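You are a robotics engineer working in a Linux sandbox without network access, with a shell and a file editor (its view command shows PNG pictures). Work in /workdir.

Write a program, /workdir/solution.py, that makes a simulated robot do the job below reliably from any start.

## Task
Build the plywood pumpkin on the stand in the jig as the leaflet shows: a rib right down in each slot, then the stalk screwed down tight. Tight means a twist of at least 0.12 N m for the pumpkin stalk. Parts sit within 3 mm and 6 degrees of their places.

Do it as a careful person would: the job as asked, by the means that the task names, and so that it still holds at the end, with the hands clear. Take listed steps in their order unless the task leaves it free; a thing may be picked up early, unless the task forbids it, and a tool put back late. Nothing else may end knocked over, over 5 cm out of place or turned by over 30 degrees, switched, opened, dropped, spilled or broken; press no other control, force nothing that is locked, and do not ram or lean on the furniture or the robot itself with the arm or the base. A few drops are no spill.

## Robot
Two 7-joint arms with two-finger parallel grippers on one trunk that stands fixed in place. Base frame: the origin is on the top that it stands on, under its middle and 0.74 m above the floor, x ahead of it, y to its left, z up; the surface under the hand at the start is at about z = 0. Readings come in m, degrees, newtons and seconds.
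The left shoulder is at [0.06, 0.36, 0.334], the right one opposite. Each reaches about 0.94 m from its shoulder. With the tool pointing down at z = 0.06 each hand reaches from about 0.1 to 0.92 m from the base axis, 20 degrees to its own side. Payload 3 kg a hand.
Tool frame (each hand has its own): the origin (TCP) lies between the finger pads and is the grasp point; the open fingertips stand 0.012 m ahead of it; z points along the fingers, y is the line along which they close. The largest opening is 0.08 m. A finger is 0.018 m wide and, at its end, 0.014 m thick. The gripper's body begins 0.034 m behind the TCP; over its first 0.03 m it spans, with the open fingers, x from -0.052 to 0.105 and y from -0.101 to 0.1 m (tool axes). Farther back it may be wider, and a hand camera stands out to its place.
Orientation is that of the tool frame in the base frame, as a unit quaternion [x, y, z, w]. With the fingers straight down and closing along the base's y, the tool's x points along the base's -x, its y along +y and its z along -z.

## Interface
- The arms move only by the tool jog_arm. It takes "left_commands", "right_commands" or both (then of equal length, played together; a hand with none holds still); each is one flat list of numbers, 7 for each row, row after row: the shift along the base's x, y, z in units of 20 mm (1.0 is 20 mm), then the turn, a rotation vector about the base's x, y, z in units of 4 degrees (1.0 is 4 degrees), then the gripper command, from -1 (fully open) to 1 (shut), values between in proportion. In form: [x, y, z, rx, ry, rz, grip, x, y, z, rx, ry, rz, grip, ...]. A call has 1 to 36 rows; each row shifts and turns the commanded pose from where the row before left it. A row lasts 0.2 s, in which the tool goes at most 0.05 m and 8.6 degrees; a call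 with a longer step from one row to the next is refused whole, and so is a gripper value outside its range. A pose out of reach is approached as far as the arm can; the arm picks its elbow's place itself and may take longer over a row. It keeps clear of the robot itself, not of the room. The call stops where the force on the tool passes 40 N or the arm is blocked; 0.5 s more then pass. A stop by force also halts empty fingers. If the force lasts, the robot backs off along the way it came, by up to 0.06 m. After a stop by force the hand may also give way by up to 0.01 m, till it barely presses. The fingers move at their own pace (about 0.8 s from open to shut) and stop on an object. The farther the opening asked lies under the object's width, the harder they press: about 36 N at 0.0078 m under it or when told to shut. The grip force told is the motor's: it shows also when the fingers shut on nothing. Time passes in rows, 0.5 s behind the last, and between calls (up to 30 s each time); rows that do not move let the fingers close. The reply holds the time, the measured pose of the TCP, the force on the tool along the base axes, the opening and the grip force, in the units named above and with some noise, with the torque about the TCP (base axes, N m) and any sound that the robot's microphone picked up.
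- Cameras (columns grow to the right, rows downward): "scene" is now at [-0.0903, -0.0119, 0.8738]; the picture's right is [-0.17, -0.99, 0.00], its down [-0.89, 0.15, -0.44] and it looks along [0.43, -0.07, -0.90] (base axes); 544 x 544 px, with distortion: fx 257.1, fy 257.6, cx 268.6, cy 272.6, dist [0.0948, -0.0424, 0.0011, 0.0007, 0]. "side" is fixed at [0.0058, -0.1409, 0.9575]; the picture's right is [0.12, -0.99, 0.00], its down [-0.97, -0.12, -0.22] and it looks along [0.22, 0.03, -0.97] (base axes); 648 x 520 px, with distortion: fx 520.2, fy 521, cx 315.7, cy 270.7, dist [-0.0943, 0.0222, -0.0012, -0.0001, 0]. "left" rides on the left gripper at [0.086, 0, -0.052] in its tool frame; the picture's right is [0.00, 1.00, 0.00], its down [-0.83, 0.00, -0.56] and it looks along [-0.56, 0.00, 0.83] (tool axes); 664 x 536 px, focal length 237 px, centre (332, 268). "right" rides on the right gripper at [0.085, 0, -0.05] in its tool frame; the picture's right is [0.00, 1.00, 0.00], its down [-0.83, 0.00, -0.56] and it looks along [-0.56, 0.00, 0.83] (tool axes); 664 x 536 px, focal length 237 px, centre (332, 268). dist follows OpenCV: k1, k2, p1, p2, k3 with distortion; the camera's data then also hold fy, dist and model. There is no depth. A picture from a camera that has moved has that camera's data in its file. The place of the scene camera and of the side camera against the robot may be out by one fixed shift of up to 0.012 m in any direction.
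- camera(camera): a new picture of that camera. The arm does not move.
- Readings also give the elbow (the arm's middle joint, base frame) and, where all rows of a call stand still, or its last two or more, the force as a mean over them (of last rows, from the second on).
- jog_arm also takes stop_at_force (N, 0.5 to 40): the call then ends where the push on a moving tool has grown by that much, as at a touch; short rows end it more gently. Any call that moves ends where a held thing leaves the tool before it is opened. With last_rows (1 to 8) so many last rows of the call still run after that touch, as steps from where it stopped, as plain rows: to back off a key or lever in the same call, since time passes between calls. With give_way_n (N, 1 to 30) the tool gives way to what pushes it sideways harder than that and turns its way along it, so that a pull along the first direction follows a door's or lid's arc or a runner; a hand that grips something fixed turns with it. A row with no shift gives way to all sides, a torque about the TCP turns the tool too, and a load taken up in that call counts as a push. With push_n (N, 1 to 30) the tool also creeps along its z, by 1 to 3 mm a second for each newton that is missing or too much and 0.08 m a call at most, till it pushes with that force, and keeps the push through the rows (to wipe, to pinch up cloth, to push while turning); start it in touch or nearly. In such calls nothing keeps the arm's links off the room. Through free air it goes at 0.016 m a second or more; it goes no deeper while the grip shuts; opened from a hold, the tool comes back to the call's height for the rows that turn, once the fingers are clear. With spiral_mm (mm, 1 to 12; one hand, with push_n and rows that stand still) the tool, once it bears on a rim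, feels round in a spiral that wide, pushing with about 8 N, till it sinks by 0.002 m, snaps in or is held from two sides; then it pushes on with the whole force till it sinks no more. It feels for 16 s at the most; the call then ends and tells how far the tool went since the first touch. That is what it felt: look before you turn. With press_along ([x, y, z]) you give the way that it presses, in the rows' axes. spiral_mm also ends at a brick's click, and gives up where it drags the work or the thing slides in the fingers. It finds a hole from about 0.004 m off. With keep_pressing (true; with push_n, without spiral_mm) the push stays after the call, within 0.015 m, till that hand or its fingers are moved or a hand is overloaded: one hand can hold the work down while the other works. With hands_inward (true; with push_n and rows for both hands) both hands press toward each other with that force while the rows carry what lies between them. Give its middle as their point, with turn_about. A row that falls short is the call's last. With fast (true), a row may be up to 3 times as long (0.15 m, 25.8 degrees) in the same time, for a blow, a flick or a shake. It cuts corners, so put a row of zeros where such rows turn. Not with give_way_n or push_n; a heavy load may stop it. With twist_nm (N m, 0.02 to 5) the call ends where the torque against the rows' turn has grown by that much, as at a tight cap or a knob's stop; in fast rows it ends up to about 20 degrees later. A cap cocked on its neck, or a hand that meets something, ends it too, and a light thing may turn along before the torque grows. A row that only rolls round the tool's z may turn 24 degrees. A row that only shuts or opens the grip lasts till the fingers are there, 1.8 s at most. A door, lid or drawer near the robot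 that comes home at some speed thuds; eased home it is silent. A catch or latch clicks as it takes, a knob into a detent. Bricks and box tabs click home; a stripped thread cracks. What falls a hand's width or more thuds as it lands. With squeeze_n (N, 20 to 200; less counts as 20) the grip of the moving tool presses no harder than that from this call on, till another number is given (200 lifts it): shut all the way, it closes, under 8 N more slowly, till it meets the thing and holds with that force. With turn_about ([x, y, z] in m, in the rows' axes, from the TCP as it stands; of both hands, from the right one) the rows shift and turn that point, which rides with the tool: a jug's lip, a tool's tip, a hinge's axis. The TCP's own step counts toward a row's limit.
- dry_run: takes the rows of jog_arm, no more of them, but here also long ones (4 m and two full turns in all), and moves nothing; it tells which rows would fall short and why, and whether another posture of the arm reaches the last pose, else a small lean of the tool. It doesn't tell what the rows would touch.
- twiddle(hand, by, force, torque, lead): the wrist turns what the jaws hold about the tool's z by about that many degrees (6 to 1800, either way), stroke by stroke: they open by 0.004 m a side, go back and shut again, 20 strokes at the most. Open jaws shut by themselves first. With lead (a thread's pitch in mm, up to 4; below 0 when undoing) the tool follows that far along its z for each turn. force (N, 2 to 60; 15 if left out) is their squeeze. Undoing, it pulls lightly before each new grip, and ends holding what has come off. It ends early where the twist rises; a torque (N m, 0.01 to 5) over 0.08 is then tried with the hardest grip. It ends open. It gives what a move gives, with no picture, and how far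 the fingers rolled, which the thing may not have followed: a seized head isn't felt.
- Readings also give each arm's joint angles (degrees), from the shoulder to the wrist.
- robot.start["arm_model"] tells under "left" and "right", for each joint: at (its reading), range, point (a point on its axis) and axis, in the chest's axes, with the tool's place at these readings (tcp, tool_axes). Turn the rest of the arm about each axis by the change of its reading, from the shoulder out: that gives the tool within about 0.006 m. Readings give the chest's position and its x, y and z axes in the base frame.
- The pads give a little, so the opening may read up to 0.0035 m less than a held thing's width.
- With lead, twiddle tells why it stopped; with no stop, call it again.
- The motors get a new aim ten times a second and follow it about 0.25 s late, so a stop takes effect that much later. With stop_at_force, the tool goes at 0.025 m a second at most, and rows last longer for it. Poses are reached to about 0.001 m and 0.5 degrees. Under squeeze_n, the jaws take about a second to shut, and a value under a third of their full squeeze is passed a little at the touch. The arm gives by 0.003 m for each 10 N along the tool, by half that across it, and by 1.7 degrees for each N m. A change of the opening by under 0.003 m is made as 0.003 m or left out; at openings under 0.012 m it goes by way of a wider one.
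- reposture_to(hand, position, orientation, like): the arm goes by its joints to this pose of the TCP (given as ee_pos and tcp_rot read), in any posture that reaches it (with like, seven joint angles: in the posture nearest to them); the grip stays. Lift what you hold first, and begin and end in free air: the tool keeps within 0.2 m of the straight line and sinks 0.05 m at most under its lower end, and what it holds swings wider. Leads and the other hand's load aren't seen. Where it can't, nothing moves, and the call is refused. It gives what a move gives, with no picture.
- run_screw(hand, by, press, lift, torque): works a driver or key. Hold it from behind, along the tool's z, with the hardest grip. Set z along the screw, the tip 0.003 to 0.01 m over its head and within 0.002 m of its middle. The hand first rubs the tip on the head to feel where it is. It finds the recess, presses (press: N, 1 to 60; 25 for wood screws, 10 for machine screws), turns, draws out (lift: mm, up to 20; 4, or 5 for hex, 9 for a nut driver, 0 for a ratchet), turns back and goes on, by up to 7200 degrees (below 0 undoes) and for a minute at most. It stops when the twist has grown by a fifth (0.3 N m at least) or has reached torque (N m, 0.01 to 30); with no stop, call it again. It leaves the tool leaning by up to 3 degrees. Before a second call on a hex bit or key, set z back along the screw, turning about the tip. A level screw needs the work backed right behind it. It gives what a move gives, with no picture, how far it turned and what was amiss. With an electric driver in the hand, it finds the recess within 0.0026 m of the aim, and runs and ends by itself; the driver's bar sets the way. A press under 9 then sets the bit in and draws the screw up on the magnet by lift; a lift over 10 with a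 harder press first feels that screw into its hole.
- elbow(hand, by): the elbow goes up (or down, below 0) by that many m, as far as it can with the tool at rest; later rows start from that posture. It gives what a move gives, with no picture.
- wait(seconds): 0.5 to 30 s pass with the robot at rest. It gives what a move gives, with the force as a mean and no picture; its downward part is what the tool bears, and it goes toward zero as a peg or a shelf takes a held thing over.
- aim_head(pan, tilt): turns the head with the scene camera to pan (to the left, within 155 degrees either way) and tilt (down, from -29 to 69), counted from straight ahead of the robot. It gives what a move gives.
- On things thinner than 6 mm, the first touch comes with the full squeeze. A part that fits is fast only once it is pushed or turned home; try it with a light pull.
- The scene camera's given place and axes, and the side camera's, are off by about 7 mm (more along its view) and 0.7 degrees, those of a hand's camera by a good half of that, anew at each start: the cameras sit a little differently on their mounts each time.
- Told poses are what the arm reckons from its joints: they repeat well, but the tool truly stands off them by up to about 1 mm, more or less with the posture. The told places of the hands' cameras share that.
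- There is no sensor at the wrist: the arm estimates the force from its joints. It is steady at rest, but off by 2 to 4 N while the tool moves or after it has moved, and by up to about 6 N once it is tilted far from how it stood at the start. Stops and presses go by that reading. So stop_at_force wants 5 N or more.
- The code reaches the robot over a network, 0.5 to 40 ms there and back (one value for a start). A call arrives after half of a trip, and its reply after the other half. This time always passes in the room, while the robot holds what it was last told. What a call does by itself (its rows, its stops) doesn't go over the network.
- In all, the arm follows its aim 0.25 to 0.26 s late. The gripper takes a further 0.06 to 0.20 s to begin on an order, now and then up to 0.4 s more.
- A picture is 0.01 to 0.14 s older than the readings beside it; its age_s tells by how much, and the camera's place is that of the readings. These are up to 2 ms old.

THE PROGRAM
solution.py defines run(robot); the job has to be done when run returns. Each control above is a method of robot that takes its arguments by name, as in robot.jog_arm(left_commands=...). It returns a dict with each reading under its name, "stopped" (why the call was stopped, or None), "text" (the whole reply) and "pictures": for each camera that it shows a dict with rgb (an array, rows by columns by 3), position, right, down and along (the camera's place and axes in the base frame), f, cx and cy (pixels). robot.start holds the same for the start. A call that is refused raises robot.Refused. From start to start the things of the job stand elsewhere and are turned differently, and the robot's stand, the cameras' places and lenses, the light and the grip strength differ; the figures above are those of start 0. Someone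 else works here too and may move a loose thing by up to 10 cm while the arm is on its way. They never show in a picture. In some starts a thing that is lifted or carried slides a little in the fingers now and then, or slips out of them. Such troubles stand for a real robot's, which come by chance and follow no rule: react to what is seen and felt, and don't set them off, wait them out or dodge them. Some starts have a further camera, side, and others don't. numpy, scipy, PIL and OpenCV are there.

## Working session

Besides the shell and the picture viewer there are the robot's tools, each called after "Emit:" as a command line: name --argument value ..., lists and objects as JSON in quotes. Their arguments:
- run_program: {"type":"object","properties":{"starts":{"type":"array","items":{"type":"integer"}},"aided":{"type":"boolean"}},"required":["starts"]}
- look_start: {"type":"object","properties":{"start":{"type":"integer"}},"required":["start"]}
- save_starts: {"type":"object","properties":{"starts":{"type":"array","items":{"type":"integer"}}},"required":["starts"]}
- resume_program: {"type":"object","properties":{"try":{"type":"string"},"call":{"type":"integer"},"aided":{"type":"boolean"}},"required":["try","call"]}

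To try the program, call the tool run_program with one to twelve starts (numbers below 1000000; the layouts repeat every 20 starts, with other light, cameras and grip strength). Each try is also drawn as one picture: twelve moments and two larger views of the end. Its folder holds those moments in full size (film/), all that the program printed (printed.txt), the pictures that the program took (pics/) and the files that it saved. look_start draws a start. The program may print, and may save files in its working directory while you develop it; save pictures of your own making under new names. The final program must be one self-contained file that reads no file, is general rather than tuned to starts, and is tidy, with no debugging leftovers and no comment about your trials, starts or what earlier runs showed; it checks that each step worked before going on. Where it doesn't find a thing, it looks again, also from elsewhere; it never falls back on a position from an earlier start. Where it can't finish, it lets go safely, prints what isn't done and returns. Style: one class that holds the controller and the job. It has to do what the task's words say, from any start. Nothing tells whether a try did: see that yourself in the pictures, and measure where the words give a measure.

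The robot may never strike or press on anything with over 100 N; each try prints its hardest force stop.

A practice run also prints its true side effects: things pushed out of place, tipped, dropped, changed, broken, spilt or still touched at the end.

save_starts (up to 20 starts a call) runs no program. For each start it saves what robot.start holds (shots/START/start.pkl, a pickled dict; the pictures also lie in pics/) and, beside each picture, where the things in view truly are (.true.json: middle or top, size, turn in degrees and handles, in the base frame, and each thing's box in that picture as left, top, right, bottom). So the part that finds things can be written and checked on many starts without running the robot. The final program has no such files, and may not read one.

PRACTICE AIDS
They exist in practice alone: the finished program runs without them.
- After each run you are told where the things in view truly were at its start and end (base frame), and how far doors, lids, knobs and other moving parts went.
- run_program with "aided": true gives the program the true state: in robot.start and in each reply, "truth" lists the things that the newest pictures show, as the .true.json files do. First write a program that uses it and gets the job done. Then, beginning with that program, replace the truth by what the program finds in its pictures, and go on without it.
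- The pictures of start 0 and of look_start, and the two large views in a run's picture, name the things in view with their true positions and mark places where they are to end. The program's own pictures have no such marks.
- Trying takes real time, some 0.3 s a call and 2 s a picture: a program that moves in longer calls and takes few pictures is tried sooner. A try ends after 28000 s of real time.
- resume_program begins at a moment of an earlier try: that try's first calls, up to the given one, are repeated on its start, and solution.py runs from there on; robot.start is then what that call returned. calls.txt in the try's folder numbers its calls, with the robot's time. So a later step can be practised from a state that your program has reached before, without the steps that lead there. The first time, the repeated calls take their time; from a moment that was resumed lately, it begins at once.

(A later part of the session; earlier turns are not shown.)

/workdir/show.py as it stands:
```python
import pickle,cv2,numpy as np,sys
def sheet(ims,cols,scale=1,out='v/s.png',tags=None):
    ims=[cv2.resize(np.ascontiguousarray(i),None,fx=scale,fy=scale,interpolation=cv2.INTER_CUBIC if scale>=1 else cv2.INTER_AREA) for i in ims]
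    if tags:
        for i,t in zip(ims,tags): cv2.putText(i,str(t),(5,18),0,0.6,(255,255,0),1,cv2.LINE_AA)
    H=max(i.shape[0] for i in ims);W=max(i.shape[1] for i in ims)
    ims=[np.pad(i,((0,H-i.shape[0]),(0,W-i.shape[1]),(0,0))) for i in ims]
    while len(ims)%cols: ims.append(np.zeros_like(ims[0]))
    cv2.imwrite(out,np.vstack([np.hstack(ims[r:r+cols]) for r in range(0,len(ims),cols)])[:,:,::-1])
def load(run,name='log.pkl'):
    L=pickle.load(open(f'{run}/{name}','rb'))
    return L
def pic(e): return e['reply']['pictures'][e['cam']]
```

```bash
cd /workdir; cat ctl.py
```

```text
# ---------------------------------------------------------------- the hand and the room it needs

def hand_pose(position, yaw, lean=0.0):
    """Fingers down, looking toward the heading yaw; a positive lean lifts the camera's side."""
    return pose_of(position, turn(UP, yaw) @ np.diag([-1.0, 1.0, -1.0]) @ turn([0, 1, 0], lean))


def swing_and_yaw(pose):
    """A hand's lean from straight down (rotation vector), and its yaw within the one turn that the wrist has."""
    axis = np.cross(-UP, pose[:3, 2])
    swing = axis / (np.linalg.norm(axis) + 1e-12) * np.arccos(np.clip(-pose[2, 2], -1, 1))
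    return swing, wrap(heading(-pose[:3, 0] @ Rotation.from_rotvec(swing).as_matrix()) + 103) - 103


def way(start, goal, step, step_degrees):
    """Poses in even steps from start to goal, turning the way round that the wrist can."""
    (swing, yaw), (last_swing, last_yaw) = swing_and_yaw(start), swing_and_yaw(goal)
    shift, angle = goal[:3, 3] - start[:3, 3], np.hypot(last_yaw - yaw, np.linalg.norm(last_swing - swing) / DEG)
    count = int(max(np.linalg.norm(shift) / step, angle / step_degrees)) + 1
    return [pose_of(start[:3, 3] + part * shift, Rotation.from_rotvec(swing + part * (last_swing - swing)).as_matrix()
                    @ hand_pose(0, yaw + part * (last_yaw - yaw))[:3, :3]) for part in np.arange(1, count + 1) / count]


def raised(pose, height):
    return shifted(pose, height * UP)


def at_least(pose, height):
    return raised(pose, max(0.0, height - pose[2, 3]))


def backed(pose, distance):
    return pose @ pose_of([0, 0, -distance])


def block(xs, ys, zs, pitch=9):
    """Points (m) on the faces of a block given in mm."""
    axes = [np.linspace(low, high, int((high - low) / pitch) + 2) for low, high in (xs, ys, zs)]
    points = np.stack(np.meshgrid(*axes), -1).reshape(-1, 3)
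    return points[((points == points.min(0)) | (points == points.max(0))).any(1)] * MM


HAND_BODY = np.vstack([block((-52, 45), (-101, 101), (-100, -34)), block((45, 108), (-55, 55), (-100, -34))])


def hand_points(opening):
    inner = opening / MM / 2
    one = np.vstack([block((-9, 9), (inner, inner + 14), (-10, 12)), block((-10, 10), (inner, inner + 30), (-34, -14))])
    return np.vstack([HAND_BODY, one, one * [1, -1, 1]])


def clearance(points, things):
    """How far the points stay from the table and the things."""
    least = points[:, 2].min()
    for thing in things:
        for solid in thing.shape:
            local = apply(solid.to_local @ inverse(thing.pose), points)
            beyond = np.maximum(solid.low - local, local - solid.high)
            across = np.linalg.norm(beyond[:, :2].clip(0), axis=1) - depth_inside(solid, local)
            least = min(least, np.maximum(across, beyond[:, 2]).min())
    return least


RIB_RIM = RIB[0].samples[::3, 0]
RACK = [prism([box(5, 85, -30, 30)], 0, 22, [])]
JIG = [prism([box(-86, 86, -50, 50)], 0, 14, []), prism([box(-50, 50, -86, 86)], 0, 14, [])]


# ---------------------------------------------------------------- the job

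LOOKOUTS = [((0.30, -0.05, 0.36), -90), ((0.28, -0.15, 0.33), 20), ((0.30, 0.15, 0.36), -90),
            ((0.40, -0.20, 0.36), -170), ((0.35, 0.25, 0.36), 0), ((0.50, 0.00, 0.40), -90)]
RIB_GRIP = np.array([0.049, 0, 0.112])
RIB_OPENING, STALK_OPENING = 0.024, 0.044
TRAVEL_HEIGHT = 0.17
TIGHT_NM = 0.2


class PumpkinBuilder:
    """Does the job with the left arm and its hand camera; the right arm is only moved out of the way."""

    def __init__(self, robot):
        self.robot, self.state = robot, robot.start
        self.opening = {'left': 0.08, 'right': 0.08}
        self.mount, self.white = np.zeros(6), None
        self.stand, self.stalk_place = None, None
        self.sockets, self.racked, self.seated = [], [], {}
        self.held = None
        self.tight = False

    # ---- moving

    def call(self, name, **arguments):
        self.state = getattr(self.robot, name)(**arguments)
        return self.state['stopped']

    def tool(self, hand='left'):
        return pose_of(self.state[hand + '_ee_pos'], Rotation.from_quat(self.state[hand + '_tcp_rot']).as_matrix())

    def width(self):
        return self.state['left_gripper_width']

    def rows(self, goals, step, step_degrees, hand='left'):
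        poses = [self.tool(hand)]
        for goal in goals:
            poses += way(poses[-1], goal, step, step_degrees)
        return [[*((b - a)[:3, 3] / 0.02), *(Rotation.from_matrix(b[:3, :3] @ a[:3, :3].T).as_rotvec() / DEG / 4),
                 1 - self.opening[hand] / 0.04] for a, b in zip(poses, poses[1:])]

    def play(self, rows, hand='left', **options):
        for first in range(0, len(rows), 36):
            commands = {hand + '_commands': [float(value) for row in rows[first:first + 36] for value in row]}
            if self.call('jog_arm', **commands, **options):
                break
        return self.state['stopped']

    def move(self, *goals, step=0.03, step_degrees=7, hand='left', **options):
        """Goes through the goals in straight lines. Tells whether the hand arrived."""
        self.play(self.rows(goals, step, step_degrees, hand), hand, **options)
        return np.linalg.norm((self.tool(hand) - goals[-1])[:3, 3]) < 0.004

    def feel(self, goal, force, step=0.005):
        """Goes slowly, and stops at a touch."""
        return self.move(goal, step=step, step_degrees=3, stop_at_force=force)

    def stay(self, **options):
        return self.play([[0] * 6 + [1 - self.opening['left'] / 0.04]], **options)

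    def jaws(self, opening):
        self.opening['left'] = opening
        self.stay()

    def route(self, goal, height=TRAVEL_HEIGHT):
        """Up, across and down to the goal."""
        start = self.tool()
        goals = [at_least(start, height)] if start[2, 3] < height - 0.005 else []
        return goals + ([at_least(goal, height), goal] if goal[2, 3] < height - 0.005 else [goal])

    def in_reach(self, goals):
        commands = [float(value) for row in self.rows(goals, 0.2, 60) for value in row]
        try:
            return 'every row is in reach' in self.robot.dry_run(left_commands=commands)['text']
        except self.robot.Refused:
            return False

    # ---- looking

    def look(self):
        picture = self.robot.camera(camera='left')['pictures']['left']
        if self.white is None:
            self.white = white_of(picture)
        return make_view(picture, self.white, self.mount, self.tool(), self.width())

    def look_from(self, position, yaw):
        """A view from there, or from as near as the arm gets."""
        self.move(*self.route(hand_pose(position, yaw), min(position[2], 0.29)))
        return self.look()

    def things(self, but=None):
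        return [thing for thing in [self.stand, *self.racked, *self.seated.values()] if thing is not but]

    def obstacles(self, but=None):
        racks = [Record(shape=RACK, pose=socket) for socket in self.sockets]
        return self.things(but) + racks + [Record(shape=JIG, pose=self.stand.pose)]

    def slot_pose(self, slot):
        return self.stand.pose @ spin(slot)

    def follow_stand(self, views, also=()):
        """Brings the stand, which has some play in its jig, and the ribs in it up to date."""
        stand = make_thing(STAND, self.stand.pose, [1.5, 1.5, 0.4], [0.08, 0.08, 0.8])
        ribs = list(self.seated.values())
        fit(views, [stand], self.mount, [*self.racked, *ribs, *also])
        note('stand', pm(offset(self.stand.pose, stand.pose)), round(stand.match, 2), round(stand.seen))  # DEV
        if stand.match > 0.5:
            for rib in ribs:
                rib.pose = stand.pose @ inverse(self.stand.pose) @ rib.pose
            self.stand = stand
        return stand.match > 0.5

    # ---- getting ready

    def make_room(self):
        self.move(at_least(self.tool(), 0.37))
        self.move(at_least(self.tool('right'), 0.45), hand_pose([0.32, -0.39, 0.56], 0), hand='right')

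    def survey(self):
        """Finds the stand, learns from several views of it how the camera sits, and finds the ribs."""
        for position, yaw in LOOKOUTS:
            views = [self.look_from(position, yaw)]
            first = find_stand(views[0], self.mount, position, 0.4)
            if first and self.calibrate(views, first):
                break
        else:
            raise RuntimeError('the stand was not found')
        middle = self.stand.pose[:3, 3]
        for position, yaw in LOOKOUTS[1:]:
            self.racked = find_standing_ribs(views, self.mount, middle, 0.36, [self.stand])
            if len(self.racked) >= len(SLOT_HEADINGS):
                break
            views.append(self.look_from(position, yaw))
        self.mount = fit(views, self.things(), self.mount, reaches=(2, 2), calibrate=True)
        self.sockets = [rib.pose for rib in self.racked]
        stalk = find_stalk(views, self.mount, middle, 0.45, self.things())
        self.stalk_place = stalk.pose[:3, 3] if stalk else None
        note('survey', pm(self.mount), pp(self.stand.pose), [round(t.match, 2) for t in self.things()], stalk and pp(stalk.pose))  # DEV

    def calibrate(self, views, first):
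        middle = first.pose[:3, 3] * [1, 1, 0]
        level = pose_of(middle, turn(UP, heading(first.pose[:, 0])))
        sightings = [(views[0], first)]
        for yaw, back in ((-150, 0.02), (-90, 0.02), (-30, 0.02), (10, 0.04)):
            view = self.look_from(middle + turn(UP, yaw) @ [-back, 0, 0.2], yaw)
            stand = find_stand(view, self.mount, middle, 0.12)
            if stand:
                sightings.append((view, stand))
        if len(sightings) < 4:
            return False
        views[:] = [view for view, _ in sightings]
        for view, stand in sightings:
            alike = stand.pose if stand.pose[:3, 0] @ level[:3, 0] > 0 else stand.pose @ spin(180)
            view.error = offset(view.told, level @ inverse(alike) @ view.told)
        self.stand = make_thing(STAND, level, [20, 20, 0.05], [0.05, 0.05, 5])
        mount = fit(views, [self.stand], self.mount, reaches=(3, 2, 2), calibrate=True)
        if self.stand.match > 0.6:
            self.mount = mount
        return self.stand.match > 0.6

    # ---- the ribs

    def plan_rib(self, slot):
        """The nearest rib, and a hold on it (the tool in the rib's axes) that suits both its rack and the slot."""
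        goal = self.slot_pose(slot)
        hand = hand_points(RIB_OPENING)
        for rib in sorted(self.racked, key=lambda rib: np.linalg.norm(apply(rib.pose, TENON) - apply(goal, TENON))):
            holds = [hand_pose(RIB_GRIP, yaw, lean) for lean in (0, -10, 10) for yaw in (0, 180)]
            for hold in holds:
                pick, place = rib.pose @ hold, goal @ hold
                farther = shifted(pick, 0.03 * (pick[:3, 3] - [0.06, 0.36, pick[2, 3]]))
                if (abs(swing_and_yaw(pick)[1] - swing_and_yaw(place)[1]) < 190
                        and min(clearance(apply(pose, hand), self.obstacles()) for pose in (pick, place)) > 0.003
                        and self.in_reach(self.route(raised(farther, 0.058)) + [farther, raised(place, 0.03), place])):
                    return rib, hold
        raise RuntimeError('no rib is left within reach')

    def take_rib(self, rib, hold):
        """Grips a rib that stands in a slot. Tells whether it is in the fingers."""
        self.opening['left'] = RIB_OPENING
        self.move(*self.route(raised(rib.pose @ hold, 0.058)))
        seen = make_thing(SLOTTED_RIB, rib.pose, [1.5, 1.5, 0.3], [0.5, 0.3, 0.5], TENON)
        fit([self.look()], [seen], self.mount, self.things(but=rib))
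        note('pre', pm(offset(rib.pose, seen.pose)), round(seen.match, 2))  # DEV
        if seen.match < 0.55:
            return False
        rib.pose = seen.pose
        self.move(raised(rib.pose @ hold, 0.028))
        if self.feel(rib.pose @ hold, 8):
            self.jaws(0)
            if 0.004 < self.width() < 0.012:
                pivot = hold[:3, 3]
                seen = make_thing(SLOTTED_RIB, rib.pose, [0.4, 1, 0.3], [0.7, 0.2, 0.7], pivot)
                fit([self.look()], [seen], self.mount, self.things(but=rib))
                note('grip', pm(offset(rib.pose, seen.pose)), round(seen.match, 2), round(ends_met(seen), 2))  # DEV
                self.held = inverse(self.tool()) @ (seen.pose if seen.match > 0.55 else rib.pose)
                return True
        self.jaws(RIB_OPENING)
        return False

    def see_held_rib(self):
        """Looks at the rib in the fingers and notes how it sits there. Gives the view, or None if it is gone."""
        view = self.look()
        if self.width() < 0.004:
            return None
        expected, pivot = view.tool @ self.held, inverse(self.held)[:3, 3]
        rib = make_thing(RIB, expected, [0.15, 0.7, 0.15], [0.5, 0.06, 0.5], pivot)
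        fit([view], [rib], self.mount, self.things(), reaches=(3, 2, 2))
        note('held', pm(offset(expected, rib.pose)), round(rib.match, 2), round(ends_met(rib), 2))  # DEV
        if rib.match < 0.7 or ends_met(rib) < 0.55:
            rib = find_held_rib(view, self.mount, expected, self.things())
            note('SLID', pm(offset(expected, rib.pose)), round(rib.match, 2), round(ends_met(rib), 2))  # DEV
        self.held = inverse(view.tool) @ rib.pose
        return view

    def carry_rib(self, goal):
        """Takes the held rib to over the goal: low if that way is free, else over everything."""
        end = raised(goal, 0.03) @ inverse(self.held)
        rims = np.vstack([apply(pose @ self.held, RIB_RIM) for pose in way(self.tool(), end, 0.008, 4)[2:-2]])
        height = 0 if clearance(rims, self.obstacles()) > 0.002 else 0.25
        note('carry', height)  # DEV
        self.move(*self.route(end, height), step=0.025, step_degrees=6)

    def rib_gap(self, slot):
        return apply(inverse(self.slot_pose(slot)) @ self.tool() @ self.held, TENON)[2] - TENON[2]

    def insert_rib(self, slot):
        """Lines the held rib up over the slot and pushes it down. Tells whether it went right down."""
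        for attempt in range(4):
            for height in (0.02, 0.015, 0.015):
                self.move(raised(self.slot_pose(slot), height) @ inverse(self.held), step=0.008, step_degrees=3)
                view = self.see_held_rib()
                if view is None:
                    return False
                self.follow_stand([view], [Record(shape=RIB, pose=view.tool @ self.held)])
                over = inverse(self.slot_pose(slot)) @ view.tool @ self.held
                miss = np.array([apply(over, point) - point for point in (TENON, TONGUE)])
                note('over', np.round(miss * 1000, 1).tolist())  # DEV
                if height < 0.02 and np.abs(miss[:, :2]).max() < 0.5 * MM:
                    break
            self.feel(raised(self.slot_pose(slot), -0.004) @ inverse(self.held), 5, step=0.002)
            note('gap', self.rib_gap(slot))  # DEV
            if self.rib_gap(slot) > 0.002:
                self.stay(push_n=10, spiral_mm=3 + attempt)
                note('SPIRAL gap', self.rib_gap(slot))  # DEV
            if self.rib_gap(slot) < 0.003:
                return self.width() > 0.004
            self.move(raised(self.tool(), 0.02 - self.rib_gap(slot)), step=0.008)
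        return False

    def check_rib(self, slot, views):
        """Whether the views show a rib right down in the slot."""
        self.seated.pop(slot, None)
        rib = make_thing(SLOTTED_RIB, self.slot_pose(slot), [0.5, 0.7, 4], [0.6, 0.4, 0.6], TENON)
        fit(views, [rib], self.mount, self.things())
        error = apply(inverse(self.slot_pose(slot)) @ rib.pose, RIB_MIDDLE) - RIB_MIDDLE
        note('check', slot, np.round(error * 1000, 1), round(rib.match, 2), round(rib.seen))  # DEV
        if rib.match > 0.6 and np.linalg.norm(error) < 0.0025:
            self.seated[slot] = rib
        return slot in self.seated

    def fill(self, slot):
        for _ in range(3):
            rib, hold = self.plan_rib(slot)
            if self.take_rib(rib, hold):
                break
        else:
            raise RuntimeError('a rib could not be gripped')
        self.racked = [other for other in self.racked if other is not rib]
        self.move(raised(self.tool(), 0.03), step=0.01)
        if self.see_held_rib():
            self.carry_rib(self.slot_pose(slot))
        if self.width() < 0.004 or not self.insert_rib(slot):
            note('LOST', slot); self.jaws(0.08); self.look_from(self.tool()[:3, 3] * [1, 1, 0] + [0, 0, 0.3], -90); return  # DEV
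            raise RuntimeError('a rib was lost')
        self.held = None
        self.jaws(RIB_OPENING)
        self.move(raised(self.tool(), 0.058), step=0.02)
        view = self.look()
        self.follow_stand([view], [Record(shape=RIB, pose=self.slot_pose(slot))])
        if not self.check_rib(slot, [view]):
            note('NOT SEATED', slot); self.seated[slot] = make_thing(SLOTTED_RIB, self.slot_pose(slot), 1, 1); return  # DEV
            raise RuntimeError('a rib is not right down in its slot')

    # ---- the stalk

    def locate_stalk(self):
        """Looks for the stalk where it was last seen, then from all the lookouts."""
        if self.stalk_place is not None:
            above = np.r_[self.stalk_place[:2].clip([0.2, -0.22], [0.45, 0.3]), 0.29]
            views = [self.look_from(above, yaw) for yaw in (-170, -90)]
            stalk = find_stalk(views, self.mount, self.stalk_place, 0.25, self.things())
            if stalk:
                return stalk
        views = []
        for position, yaw in LOOKOUTS:
            views = views[-2:] + [self.look_from(position, yaw)]
            stalk = find_stalk(views, self.mount, position, 0.4, self.things()) if len(views) > 1 else None
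            if stalk:
                return stalk
        raise RuntimeError('the stalk was not found')

    def plan_stalk(self, stalk):
        """A pose for gripping the standing stalk: straight down if there is room for the hand, else leaning."""
        hand, obstacles = hand_points(STALK_OPENING), self.obstacles()
        for lean, height in ((0, 0.028), (-12, 0.03), (12, 0.03), (-22, 0.033), (22, 0.033), (-32, 0.036), (32, 0.033)):
            picks = [hand_pose(apply(stalk.pose, height * UP), yaw, lean) for yaw in range(-250, 50, 10)]
            rooms = [min(clearance(apply(backed(pick, back), hand), obstacles) for back in (0, 0.04, 0.08))
                     for pick in picks]
            order = sorted(range(len(picks)), key=lambda i: abs(i - 13) * 1e-4 - min(rooms[i], 0.015))
            for pick in (picks[i] for i in order if rooms[i] > 0.004):
                if self.in_reach(self.route(backed(pick, 0.13), 0.2) + [backed(pick, -0.004)]):
                    note('stalk plan', lean, swing_and_yaw(pick)[1])  # DEV
                    return pick
        raise RuntimeError('the stalk is out of reach')

    def take_stalk(self, stalk, pick):
        """Grips the stalk, following it by eye on the way down. Tells whether it is in the fingers."""
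        self.opening['left'] = STALK_OPENING
        self.move(*self.route(backed(pick, 0.13), 0.2))
        for back in (0.05, 0):
            seen = fit_stalk([self.look()], self.mount, stalk.pose, self.things(), [3, 3, 0.5], 0.3)
            note('stalk near', seen and (pp(seen.pose), round(seen.match, 2)))  # DEV
            if seen is None:
                return False
            pick, stalk = shifted(pick, (seen.pose - stalk.pose)[:3, 3]), seen
            if not self.feel(backed(pick, back), 8):
                return False
        self.jaws(0)
        if 0.018 < self.width() < 0.03:
            self.held = inverse(self.tool()) @ stalk.pose
            return True
        self.jaws(STALK_OPENING)
        return False

    def see_held_stalk(self):
        """Looks at the stalk in the fingers and notes how it sits there. Gives the view, or None if it is gone."""
        view = self.look()
        if self.width() < 0.015:
            return None
        expected = view.tool @ self.held
        stalk = fit_stalk([view], self.mount, expected, [], 1.5, 1.5, reaches=(4, 3, 2))
        if stalk is None or stalk.match < 0.65:
            guess = climb(stalk_score([view], self.mount), [expected], inverse(self.held)[:3, 3], 4, [6, 6, 0])[0]
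            stalk = max([stalk, fit_stalk([view], self.mount, guess, [], 4, 6)], key=lambda s: s.match if s else 0)
            note('STALK SLID')  # DEV
        if stalk:
            self.held = inverse(view.tool) @ stalk.pose
            note('held stalk', pp(self.held), round(stalk.match, 2))  # DEV
        return view

    def stalk_hand(self, foot, yaw):
        """The hand's pose that puts the held stalk upright with its foot there."""
        axis = self.held[:3, 2]
        upright = Rotation.align_vectors([UP], [hand_pose(0, yaw)[:3, :3] @ axis])[0].as_matrix()
        rotation = upright @ hand_pose(0, yaw)[:3, :3]
        return pose_of(foot - rotation @ self.held[:3, 3], rotation)

    def set_stalk_down(self):
        """Stands the stalk, which is held aslant, where the hand can take it straight from above."""
        middle, obstacles, yaw = self.stand.pose[:3, 3], self.obstacles(), swing_and_yaw(self.tool())[1]
        spots = [middle + turn(UP, angle) @ [reach, 0, 0] for reach in (0.17, 0.2) for angle in (165, 150, 180, 135)]
        for spot in spots:
            for put in (self.stalk_hand(spot, yaw + change) for change in (0, -30, 30, -60, 60, -90, 90)):
                if (clearance(apply(put, hand_points(STALK_OPENING)), obstacles) > 0.003
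                        and self.in_reach(self.route(put, 0.1))):
                    self.move(*self.route(raised(put, 0.012), 0.1))
                    self.feel(raised(put, -0.003), 5, step=0.002)
                    self.jaws(STALK_OPENING)
                    self.stalk_place, self.held = spot, None
                    self.move(backed(self.tool(), 0.06))
                    return
        raise RuntimeError('there is no room to set the stalk down')

    def fetch_stalk(self):
        for _ in range(6):
            stalk = self.locate_stalk()
            note('stalk at', pp(stalk.pose), round(stalk.match, 2))  # DEV
            self.stalk_place = stalk.pose[:3, 3]
            if stalk.pose[2, 2] < 0.9:
                raise RuntimeError('the stalk lies on its side')
            if not self.take_stalk(stalk, self.plan_stalk(stalk)):
                self.move(backed(self.tool(), 0.05))
                continue
            self.move(backed(self.tool(), 0.03), step=0.01)
            if self.see_held_stalk() is None:
                continue
            if self.held[2, 2] < -np.cos(6 * DEG):
                return
            self.set_stalk_down()
        raise RuntimeError('the stalk could not be gripped')

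    def stalk_foot(self):
        """The held stalk's foot in the stand's axes."""
        return (inverse(self.stand.pose) @ self.tool() @ self.held)[:3, 3]

    def start_stalk(self):
        """Sets the held stalk on the stud and starts its thread. Tells whether it took."""
        for attempt, yaw in enumerate((-90, -30, -90, -30)):
            over = self.stalk_hand(apply(self.stand.pose, 0.15 * UP) - turn(UP, yaw) @ [-0.03, 0, 0], yaw)
            self.move(*self.route(over, over[2, 3]), step=0.025, step_degrees=6)
            for height in (0.137, 0.131, 0.131, None):
                view = self.see_held_stalk()
                if view is None:
                    return False
                self.follow_stand([view], [Record(shape=STALK, pose=view.tool @ self.held)])
                foot = self.stalk_foot()
                note('foot', np.round(foot * 1000, 1))  # DEV
                if height is None or (foot[2] < 0.133 and np.linalg.norm(foot[:2]) < 0.4 * MM):
                    break
                self.move(self.stalk_hand(apply(self.stand.pose, height * UP), yaw), step=0.008, step_degrees=3)
            self.feel(self.stalk_hand(apply(self.stand.pose, 0.119 * UP), yaw), 5, step=0.0015)
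            note('ON', np.round(self.stalk_foot() * 1000, 1))  # DEV
            for _ in range(2):
                self.play([[0, 0, 0, 0, 0, -3, 1]] * 5, push_n=5,
                          turn_about=[float(v) for v in self.tool()[:3, :3] @ self.held[:3, 3]])
                note('turned', np.round(self.stalk_foot() * 1000, 1))  # DEV
            if self.see_held_stalk() is None:
                return False
            note('turned, seen', np.round(self.stalk_foot() * 1000, 1))  # DEV
            if self.stalk_foot()[2] < 0.125:
                return True
        return False

    def screw_stalk(self):
        for _ in range(6):
            stopped = self.call('twiddle', hand='left', by=1800, force=15, torque=TIGHT_NM, lead=1.0)
            note('twiddle', stopped, np.round(self.stalk_foot() * 1000, 1), self.state['left_torque'])  # DEV
            if stopped:
                break
        self.held = None
        self.jaws(STALK_OPENING)
        self.move(raised(self.tool(), 0.05))
        view = self.look()
        stalk = fit_stalk([view], self.mount, raised(self.stand.pose, HUB_TOP * MM), self.things(), [1, 1, 3], 0.5)
        note('end stalk', stalk and (pp(inverse(self.stand.pose) @ stalk.pose), stalk.match))  # DEV
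        self.tight = bool(stalk and stopped and 'twist' in stopped
                          and (inverse(self.stand.pose) @ stalk.pose)[2, 3] < (HUB_TOP + 1.5) * MM)

    # ---- all of it

    def build(self):
        self.make_room()
        self.survey()
        first = min(SLOT_HEADINGS, key=lambda slot: abs(wrap(heading(self.slot_pose(slot)[:, 0]) + 150)))
        for slot in (first + np.arange(0, 360, 60)) % 360:
            self.fill(int(slot))
        self.fetch_stalk()
        if not self.start_stalk():
            raise RuntimeError('the stalk did not take on the stud')
        self.screw_stalk()

    def run(self):
        try:
            self.build()
        except (RuntimeError, self.robot.Refused) as trouble:
            print('Stopped:', trouble)
        self.jaws(0.05)
        self.move(at_least(self.tool(), 0.28))
        if len(self.seated) == len(SLOT_HEADINGS) and self.tight:
            print('Done: six ribs are down in their slots and the stalk is tight.')
        else:
            print(f'Not done: {len(SLOT_HEADINGS) - len(self.seated)} slots are without a rib;',
                  'the stalk is', 'tight.' if self.tight else 'not screwed down tight.')


def run(robot):
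    PumpkinBuilder(robot).run()
```

```bash
cd /workdir; cat foot.py; cat dev.py
```

```text
import pickle, traceback
np.set_printoptions(suppress=True, linewidth=200, legacy='1.25')
TRACE = []
def pp(T): return f"{np.round(T[:3,3]*1000,1)} {np.round(Rotation.from_matrix(T[:3,:3]).as_euler('xyz',degrees=True),1)}"
def pm(m): return f"{np.round(m[:3]*1000,1)} {np.round(m[3:]/DEG,1)}"
def note(*a): TRACE.append('    ' + ' '.join(str(x) for x in a))
class Spy:
    def __init__(s, r):
        s.r = r; s.start = r.start; s.Refused = r.Refused; s.log = []; s.n = 0
    def __getattr__(s, name):
        def f(**k):
            r = getattr(s.r, name)(**k); s.n += 1
            c = dict(r)
            c['pictures'] = {n: {**p, 'rgb': cv2.imencode('.png', p['rgb'])[1]} for n, p in (r.get('pictures') or {}).items()}
            s.log.append((name, k, c))
            if name == 'dry_run':
                if 'every row' not in r['text']: TRACE.append(f"{s.n} dry no")
                return r
            if name == 'camera':
                TRACE.append(f"{s.n} cam"); return r
            p = np.array(r['left_ee_pos']); R = Rotation.from_quat(r['left_tcp_rot']).as_matrix()
            t = [t for t in r.get('truth', []) if 'rib' in t['name'] or 'stalk' in t['name']]
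            t = min(t, key=lambda t: np.linalg.norm(np.array(t['centre']) - p), default=None)
            tt = f"| {t['name'][8:]} {np.round((np.array(t['centre'])-p)@R*1000).astype(int)} z{t['foot_top_z']} y{t['yaw']} t{t['tilt']}" if t and r['left_gripper_width'] < 0.026 and np.linalg.norm(np.array(t['centre']) - p) < 0.09 else ''
            ex = [l[:110] for l in r['text'].split('\n') if not l.startswith(('t:', 'left_', 'right_', 'chest', 'head', 'left joints', 'right joints', 'truth'))]
            TRACE.append(f"{s.n} {name[:3]} t{r['t']} {np.round(p*1000,1)} w{r['left_gripper_width']} F{r['left_contact_force']} {[x for x in k if 'comm' not in x]} {ex} {tt}")
            return r
        return f
real_run = run
def run(robot):
    spy = Spy(robot)
    try:
        real_run(spy)
    except Exception:
        print(traceback.format_exc()[-900:])
    finally:
        open('trace.txt', 'w').write('\n'.join(TRACE) + '\n')
        pickle.dump((robot.start, spy.log), open('spy.pkl', 'wb'))
        print([l.split()[0] + ' ' + l.split()[1][:4] if len(l.split()) > 1 else l.strip() for l in TRACE if l.startswith('    ') and l.split()[0].isupper() and l.split()[0] != 'ON'])
from show import *; from vis import *
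def tool_of(e):
    s=e.get('state')
    if s is None:
        p=pic(e); R=Rotation.from_matrix(np.stack([p['right'],p['down'],p['along']],1)).as_matrix()
        M=pose_of([0.086,0,-0.052],np.array([[0,1,0],[-0.829,0,-0.559],[-0.559,0,0.829]]).T)
        return pose_of(p['position'],R)@inverse(M),e.get('w',0.08)
    return pose_of(s['left_ee_pos'],Rotation.from_quat(s['left_tcp_rot']).as_matrix()),s['left_gripper_width']
def view_of(e,w=None,m=np.zeros(6)): return make_view(pic(e),white_of(pic(e)) if w is None else w,m,*tool_of(e))
def truth(e,name): return [t for t in e['reply'].get('truth',[]) if name in t['name']]
def rib_pose(t):
    a=t['yaw']; c=np.array(t['centre'])
    return pose_of(c-[0.051*np.cos(a*DEG),0.051*np.sin(a*DEG),0.067],turn(UP,a))
def draw(view,mount,things,others=(),scale=3,box=None,reach=2,gain=1.5):
    im=(255*(view.rgb/255.*gain).clip(0,1)**0.8).astype(np.uint8)
    cam=camera_of(view,mount); E=[]
    for t in things:
        e=find_edges(view,cam,t,[o for o in [*things,*others] if o is not t],reach)
        if e: E.append((e,project(view,cam,apply(t.pose,e.points))))
    if box is None:
        if not E: return im
        P=np.vstack([p for _,p in E]); box=np.r_[(P.min(0)-12).clip(0),P.max(0)+12].astype(int)
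    x0,y0,x1,y1=box; im=im[y0:y1,x0:x1]
    if scale>20: scale=scale/max(im.shape[:2])
    im=cv2.resize(im,None,fx=scale,fy=scale,interpolation=cv2.INTER_CUBIC)
    for e,P in E:
        for p,f,m in zip(P,e.found,e.miss):
            q=((p-[x0,y0]+0.5)*scale-0.5)*16
            cv2.circle(im,(int(q[0]),int(q[1])),18,(0,255,0) if f and abs(m)<0.5 else (255,255,0) if f and abs(m)<1 else (255,0,255),-1,cv2.LINE_AA,4)
    return im
def pp(T): return f"{np.round(T[:3,3]*1000,2)} {np.round(Rotation.from_matrix(T[:3,:3]).as_euler('xyz',degrees=True),2)}"
def pm(m): return f"{np.round(m[:3]*1000,2)} {np.round(m[3:]/DEG,2)}"
np.set_printoptions(suppress=True,linewidth=170)
def setup(L):
    w=white_of(pic(L[0])); V=[view_of(e,w) for e in L[:5]]; m=np.zeros(6)
    st=find_stand(V[0],m,[0.36,-0.13],0.15)
    for v in V:
        s=find_stand(v,m,st.pose[:3,3],0.12); v.error=offset(v.told,st.pose@inverse(s.pose)@v.told)
    st=make_thing(STAND,st.pose@pose_of(),[20,20,0.05],[0.05,0.05,5]); st.expected=pose_of(st.pose[:3,3]*[1,1,0],turn(UP,heading(st.pose[:,0])))
    m=fit(V,[st],m,reaches=(3,2,2),calibrate=True)
    ribs=[make_thing(SLOTTED_RIB,rib_pose(t),[3,3,.5],1,TENON) for t in truth(L[0],'rib')]
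    fit(V,ribs,m,[st]); m=fit(V,[st]+ribs,m,reaches=(2,2),calibrate=True)
    return w,V,m,st,ribs
```

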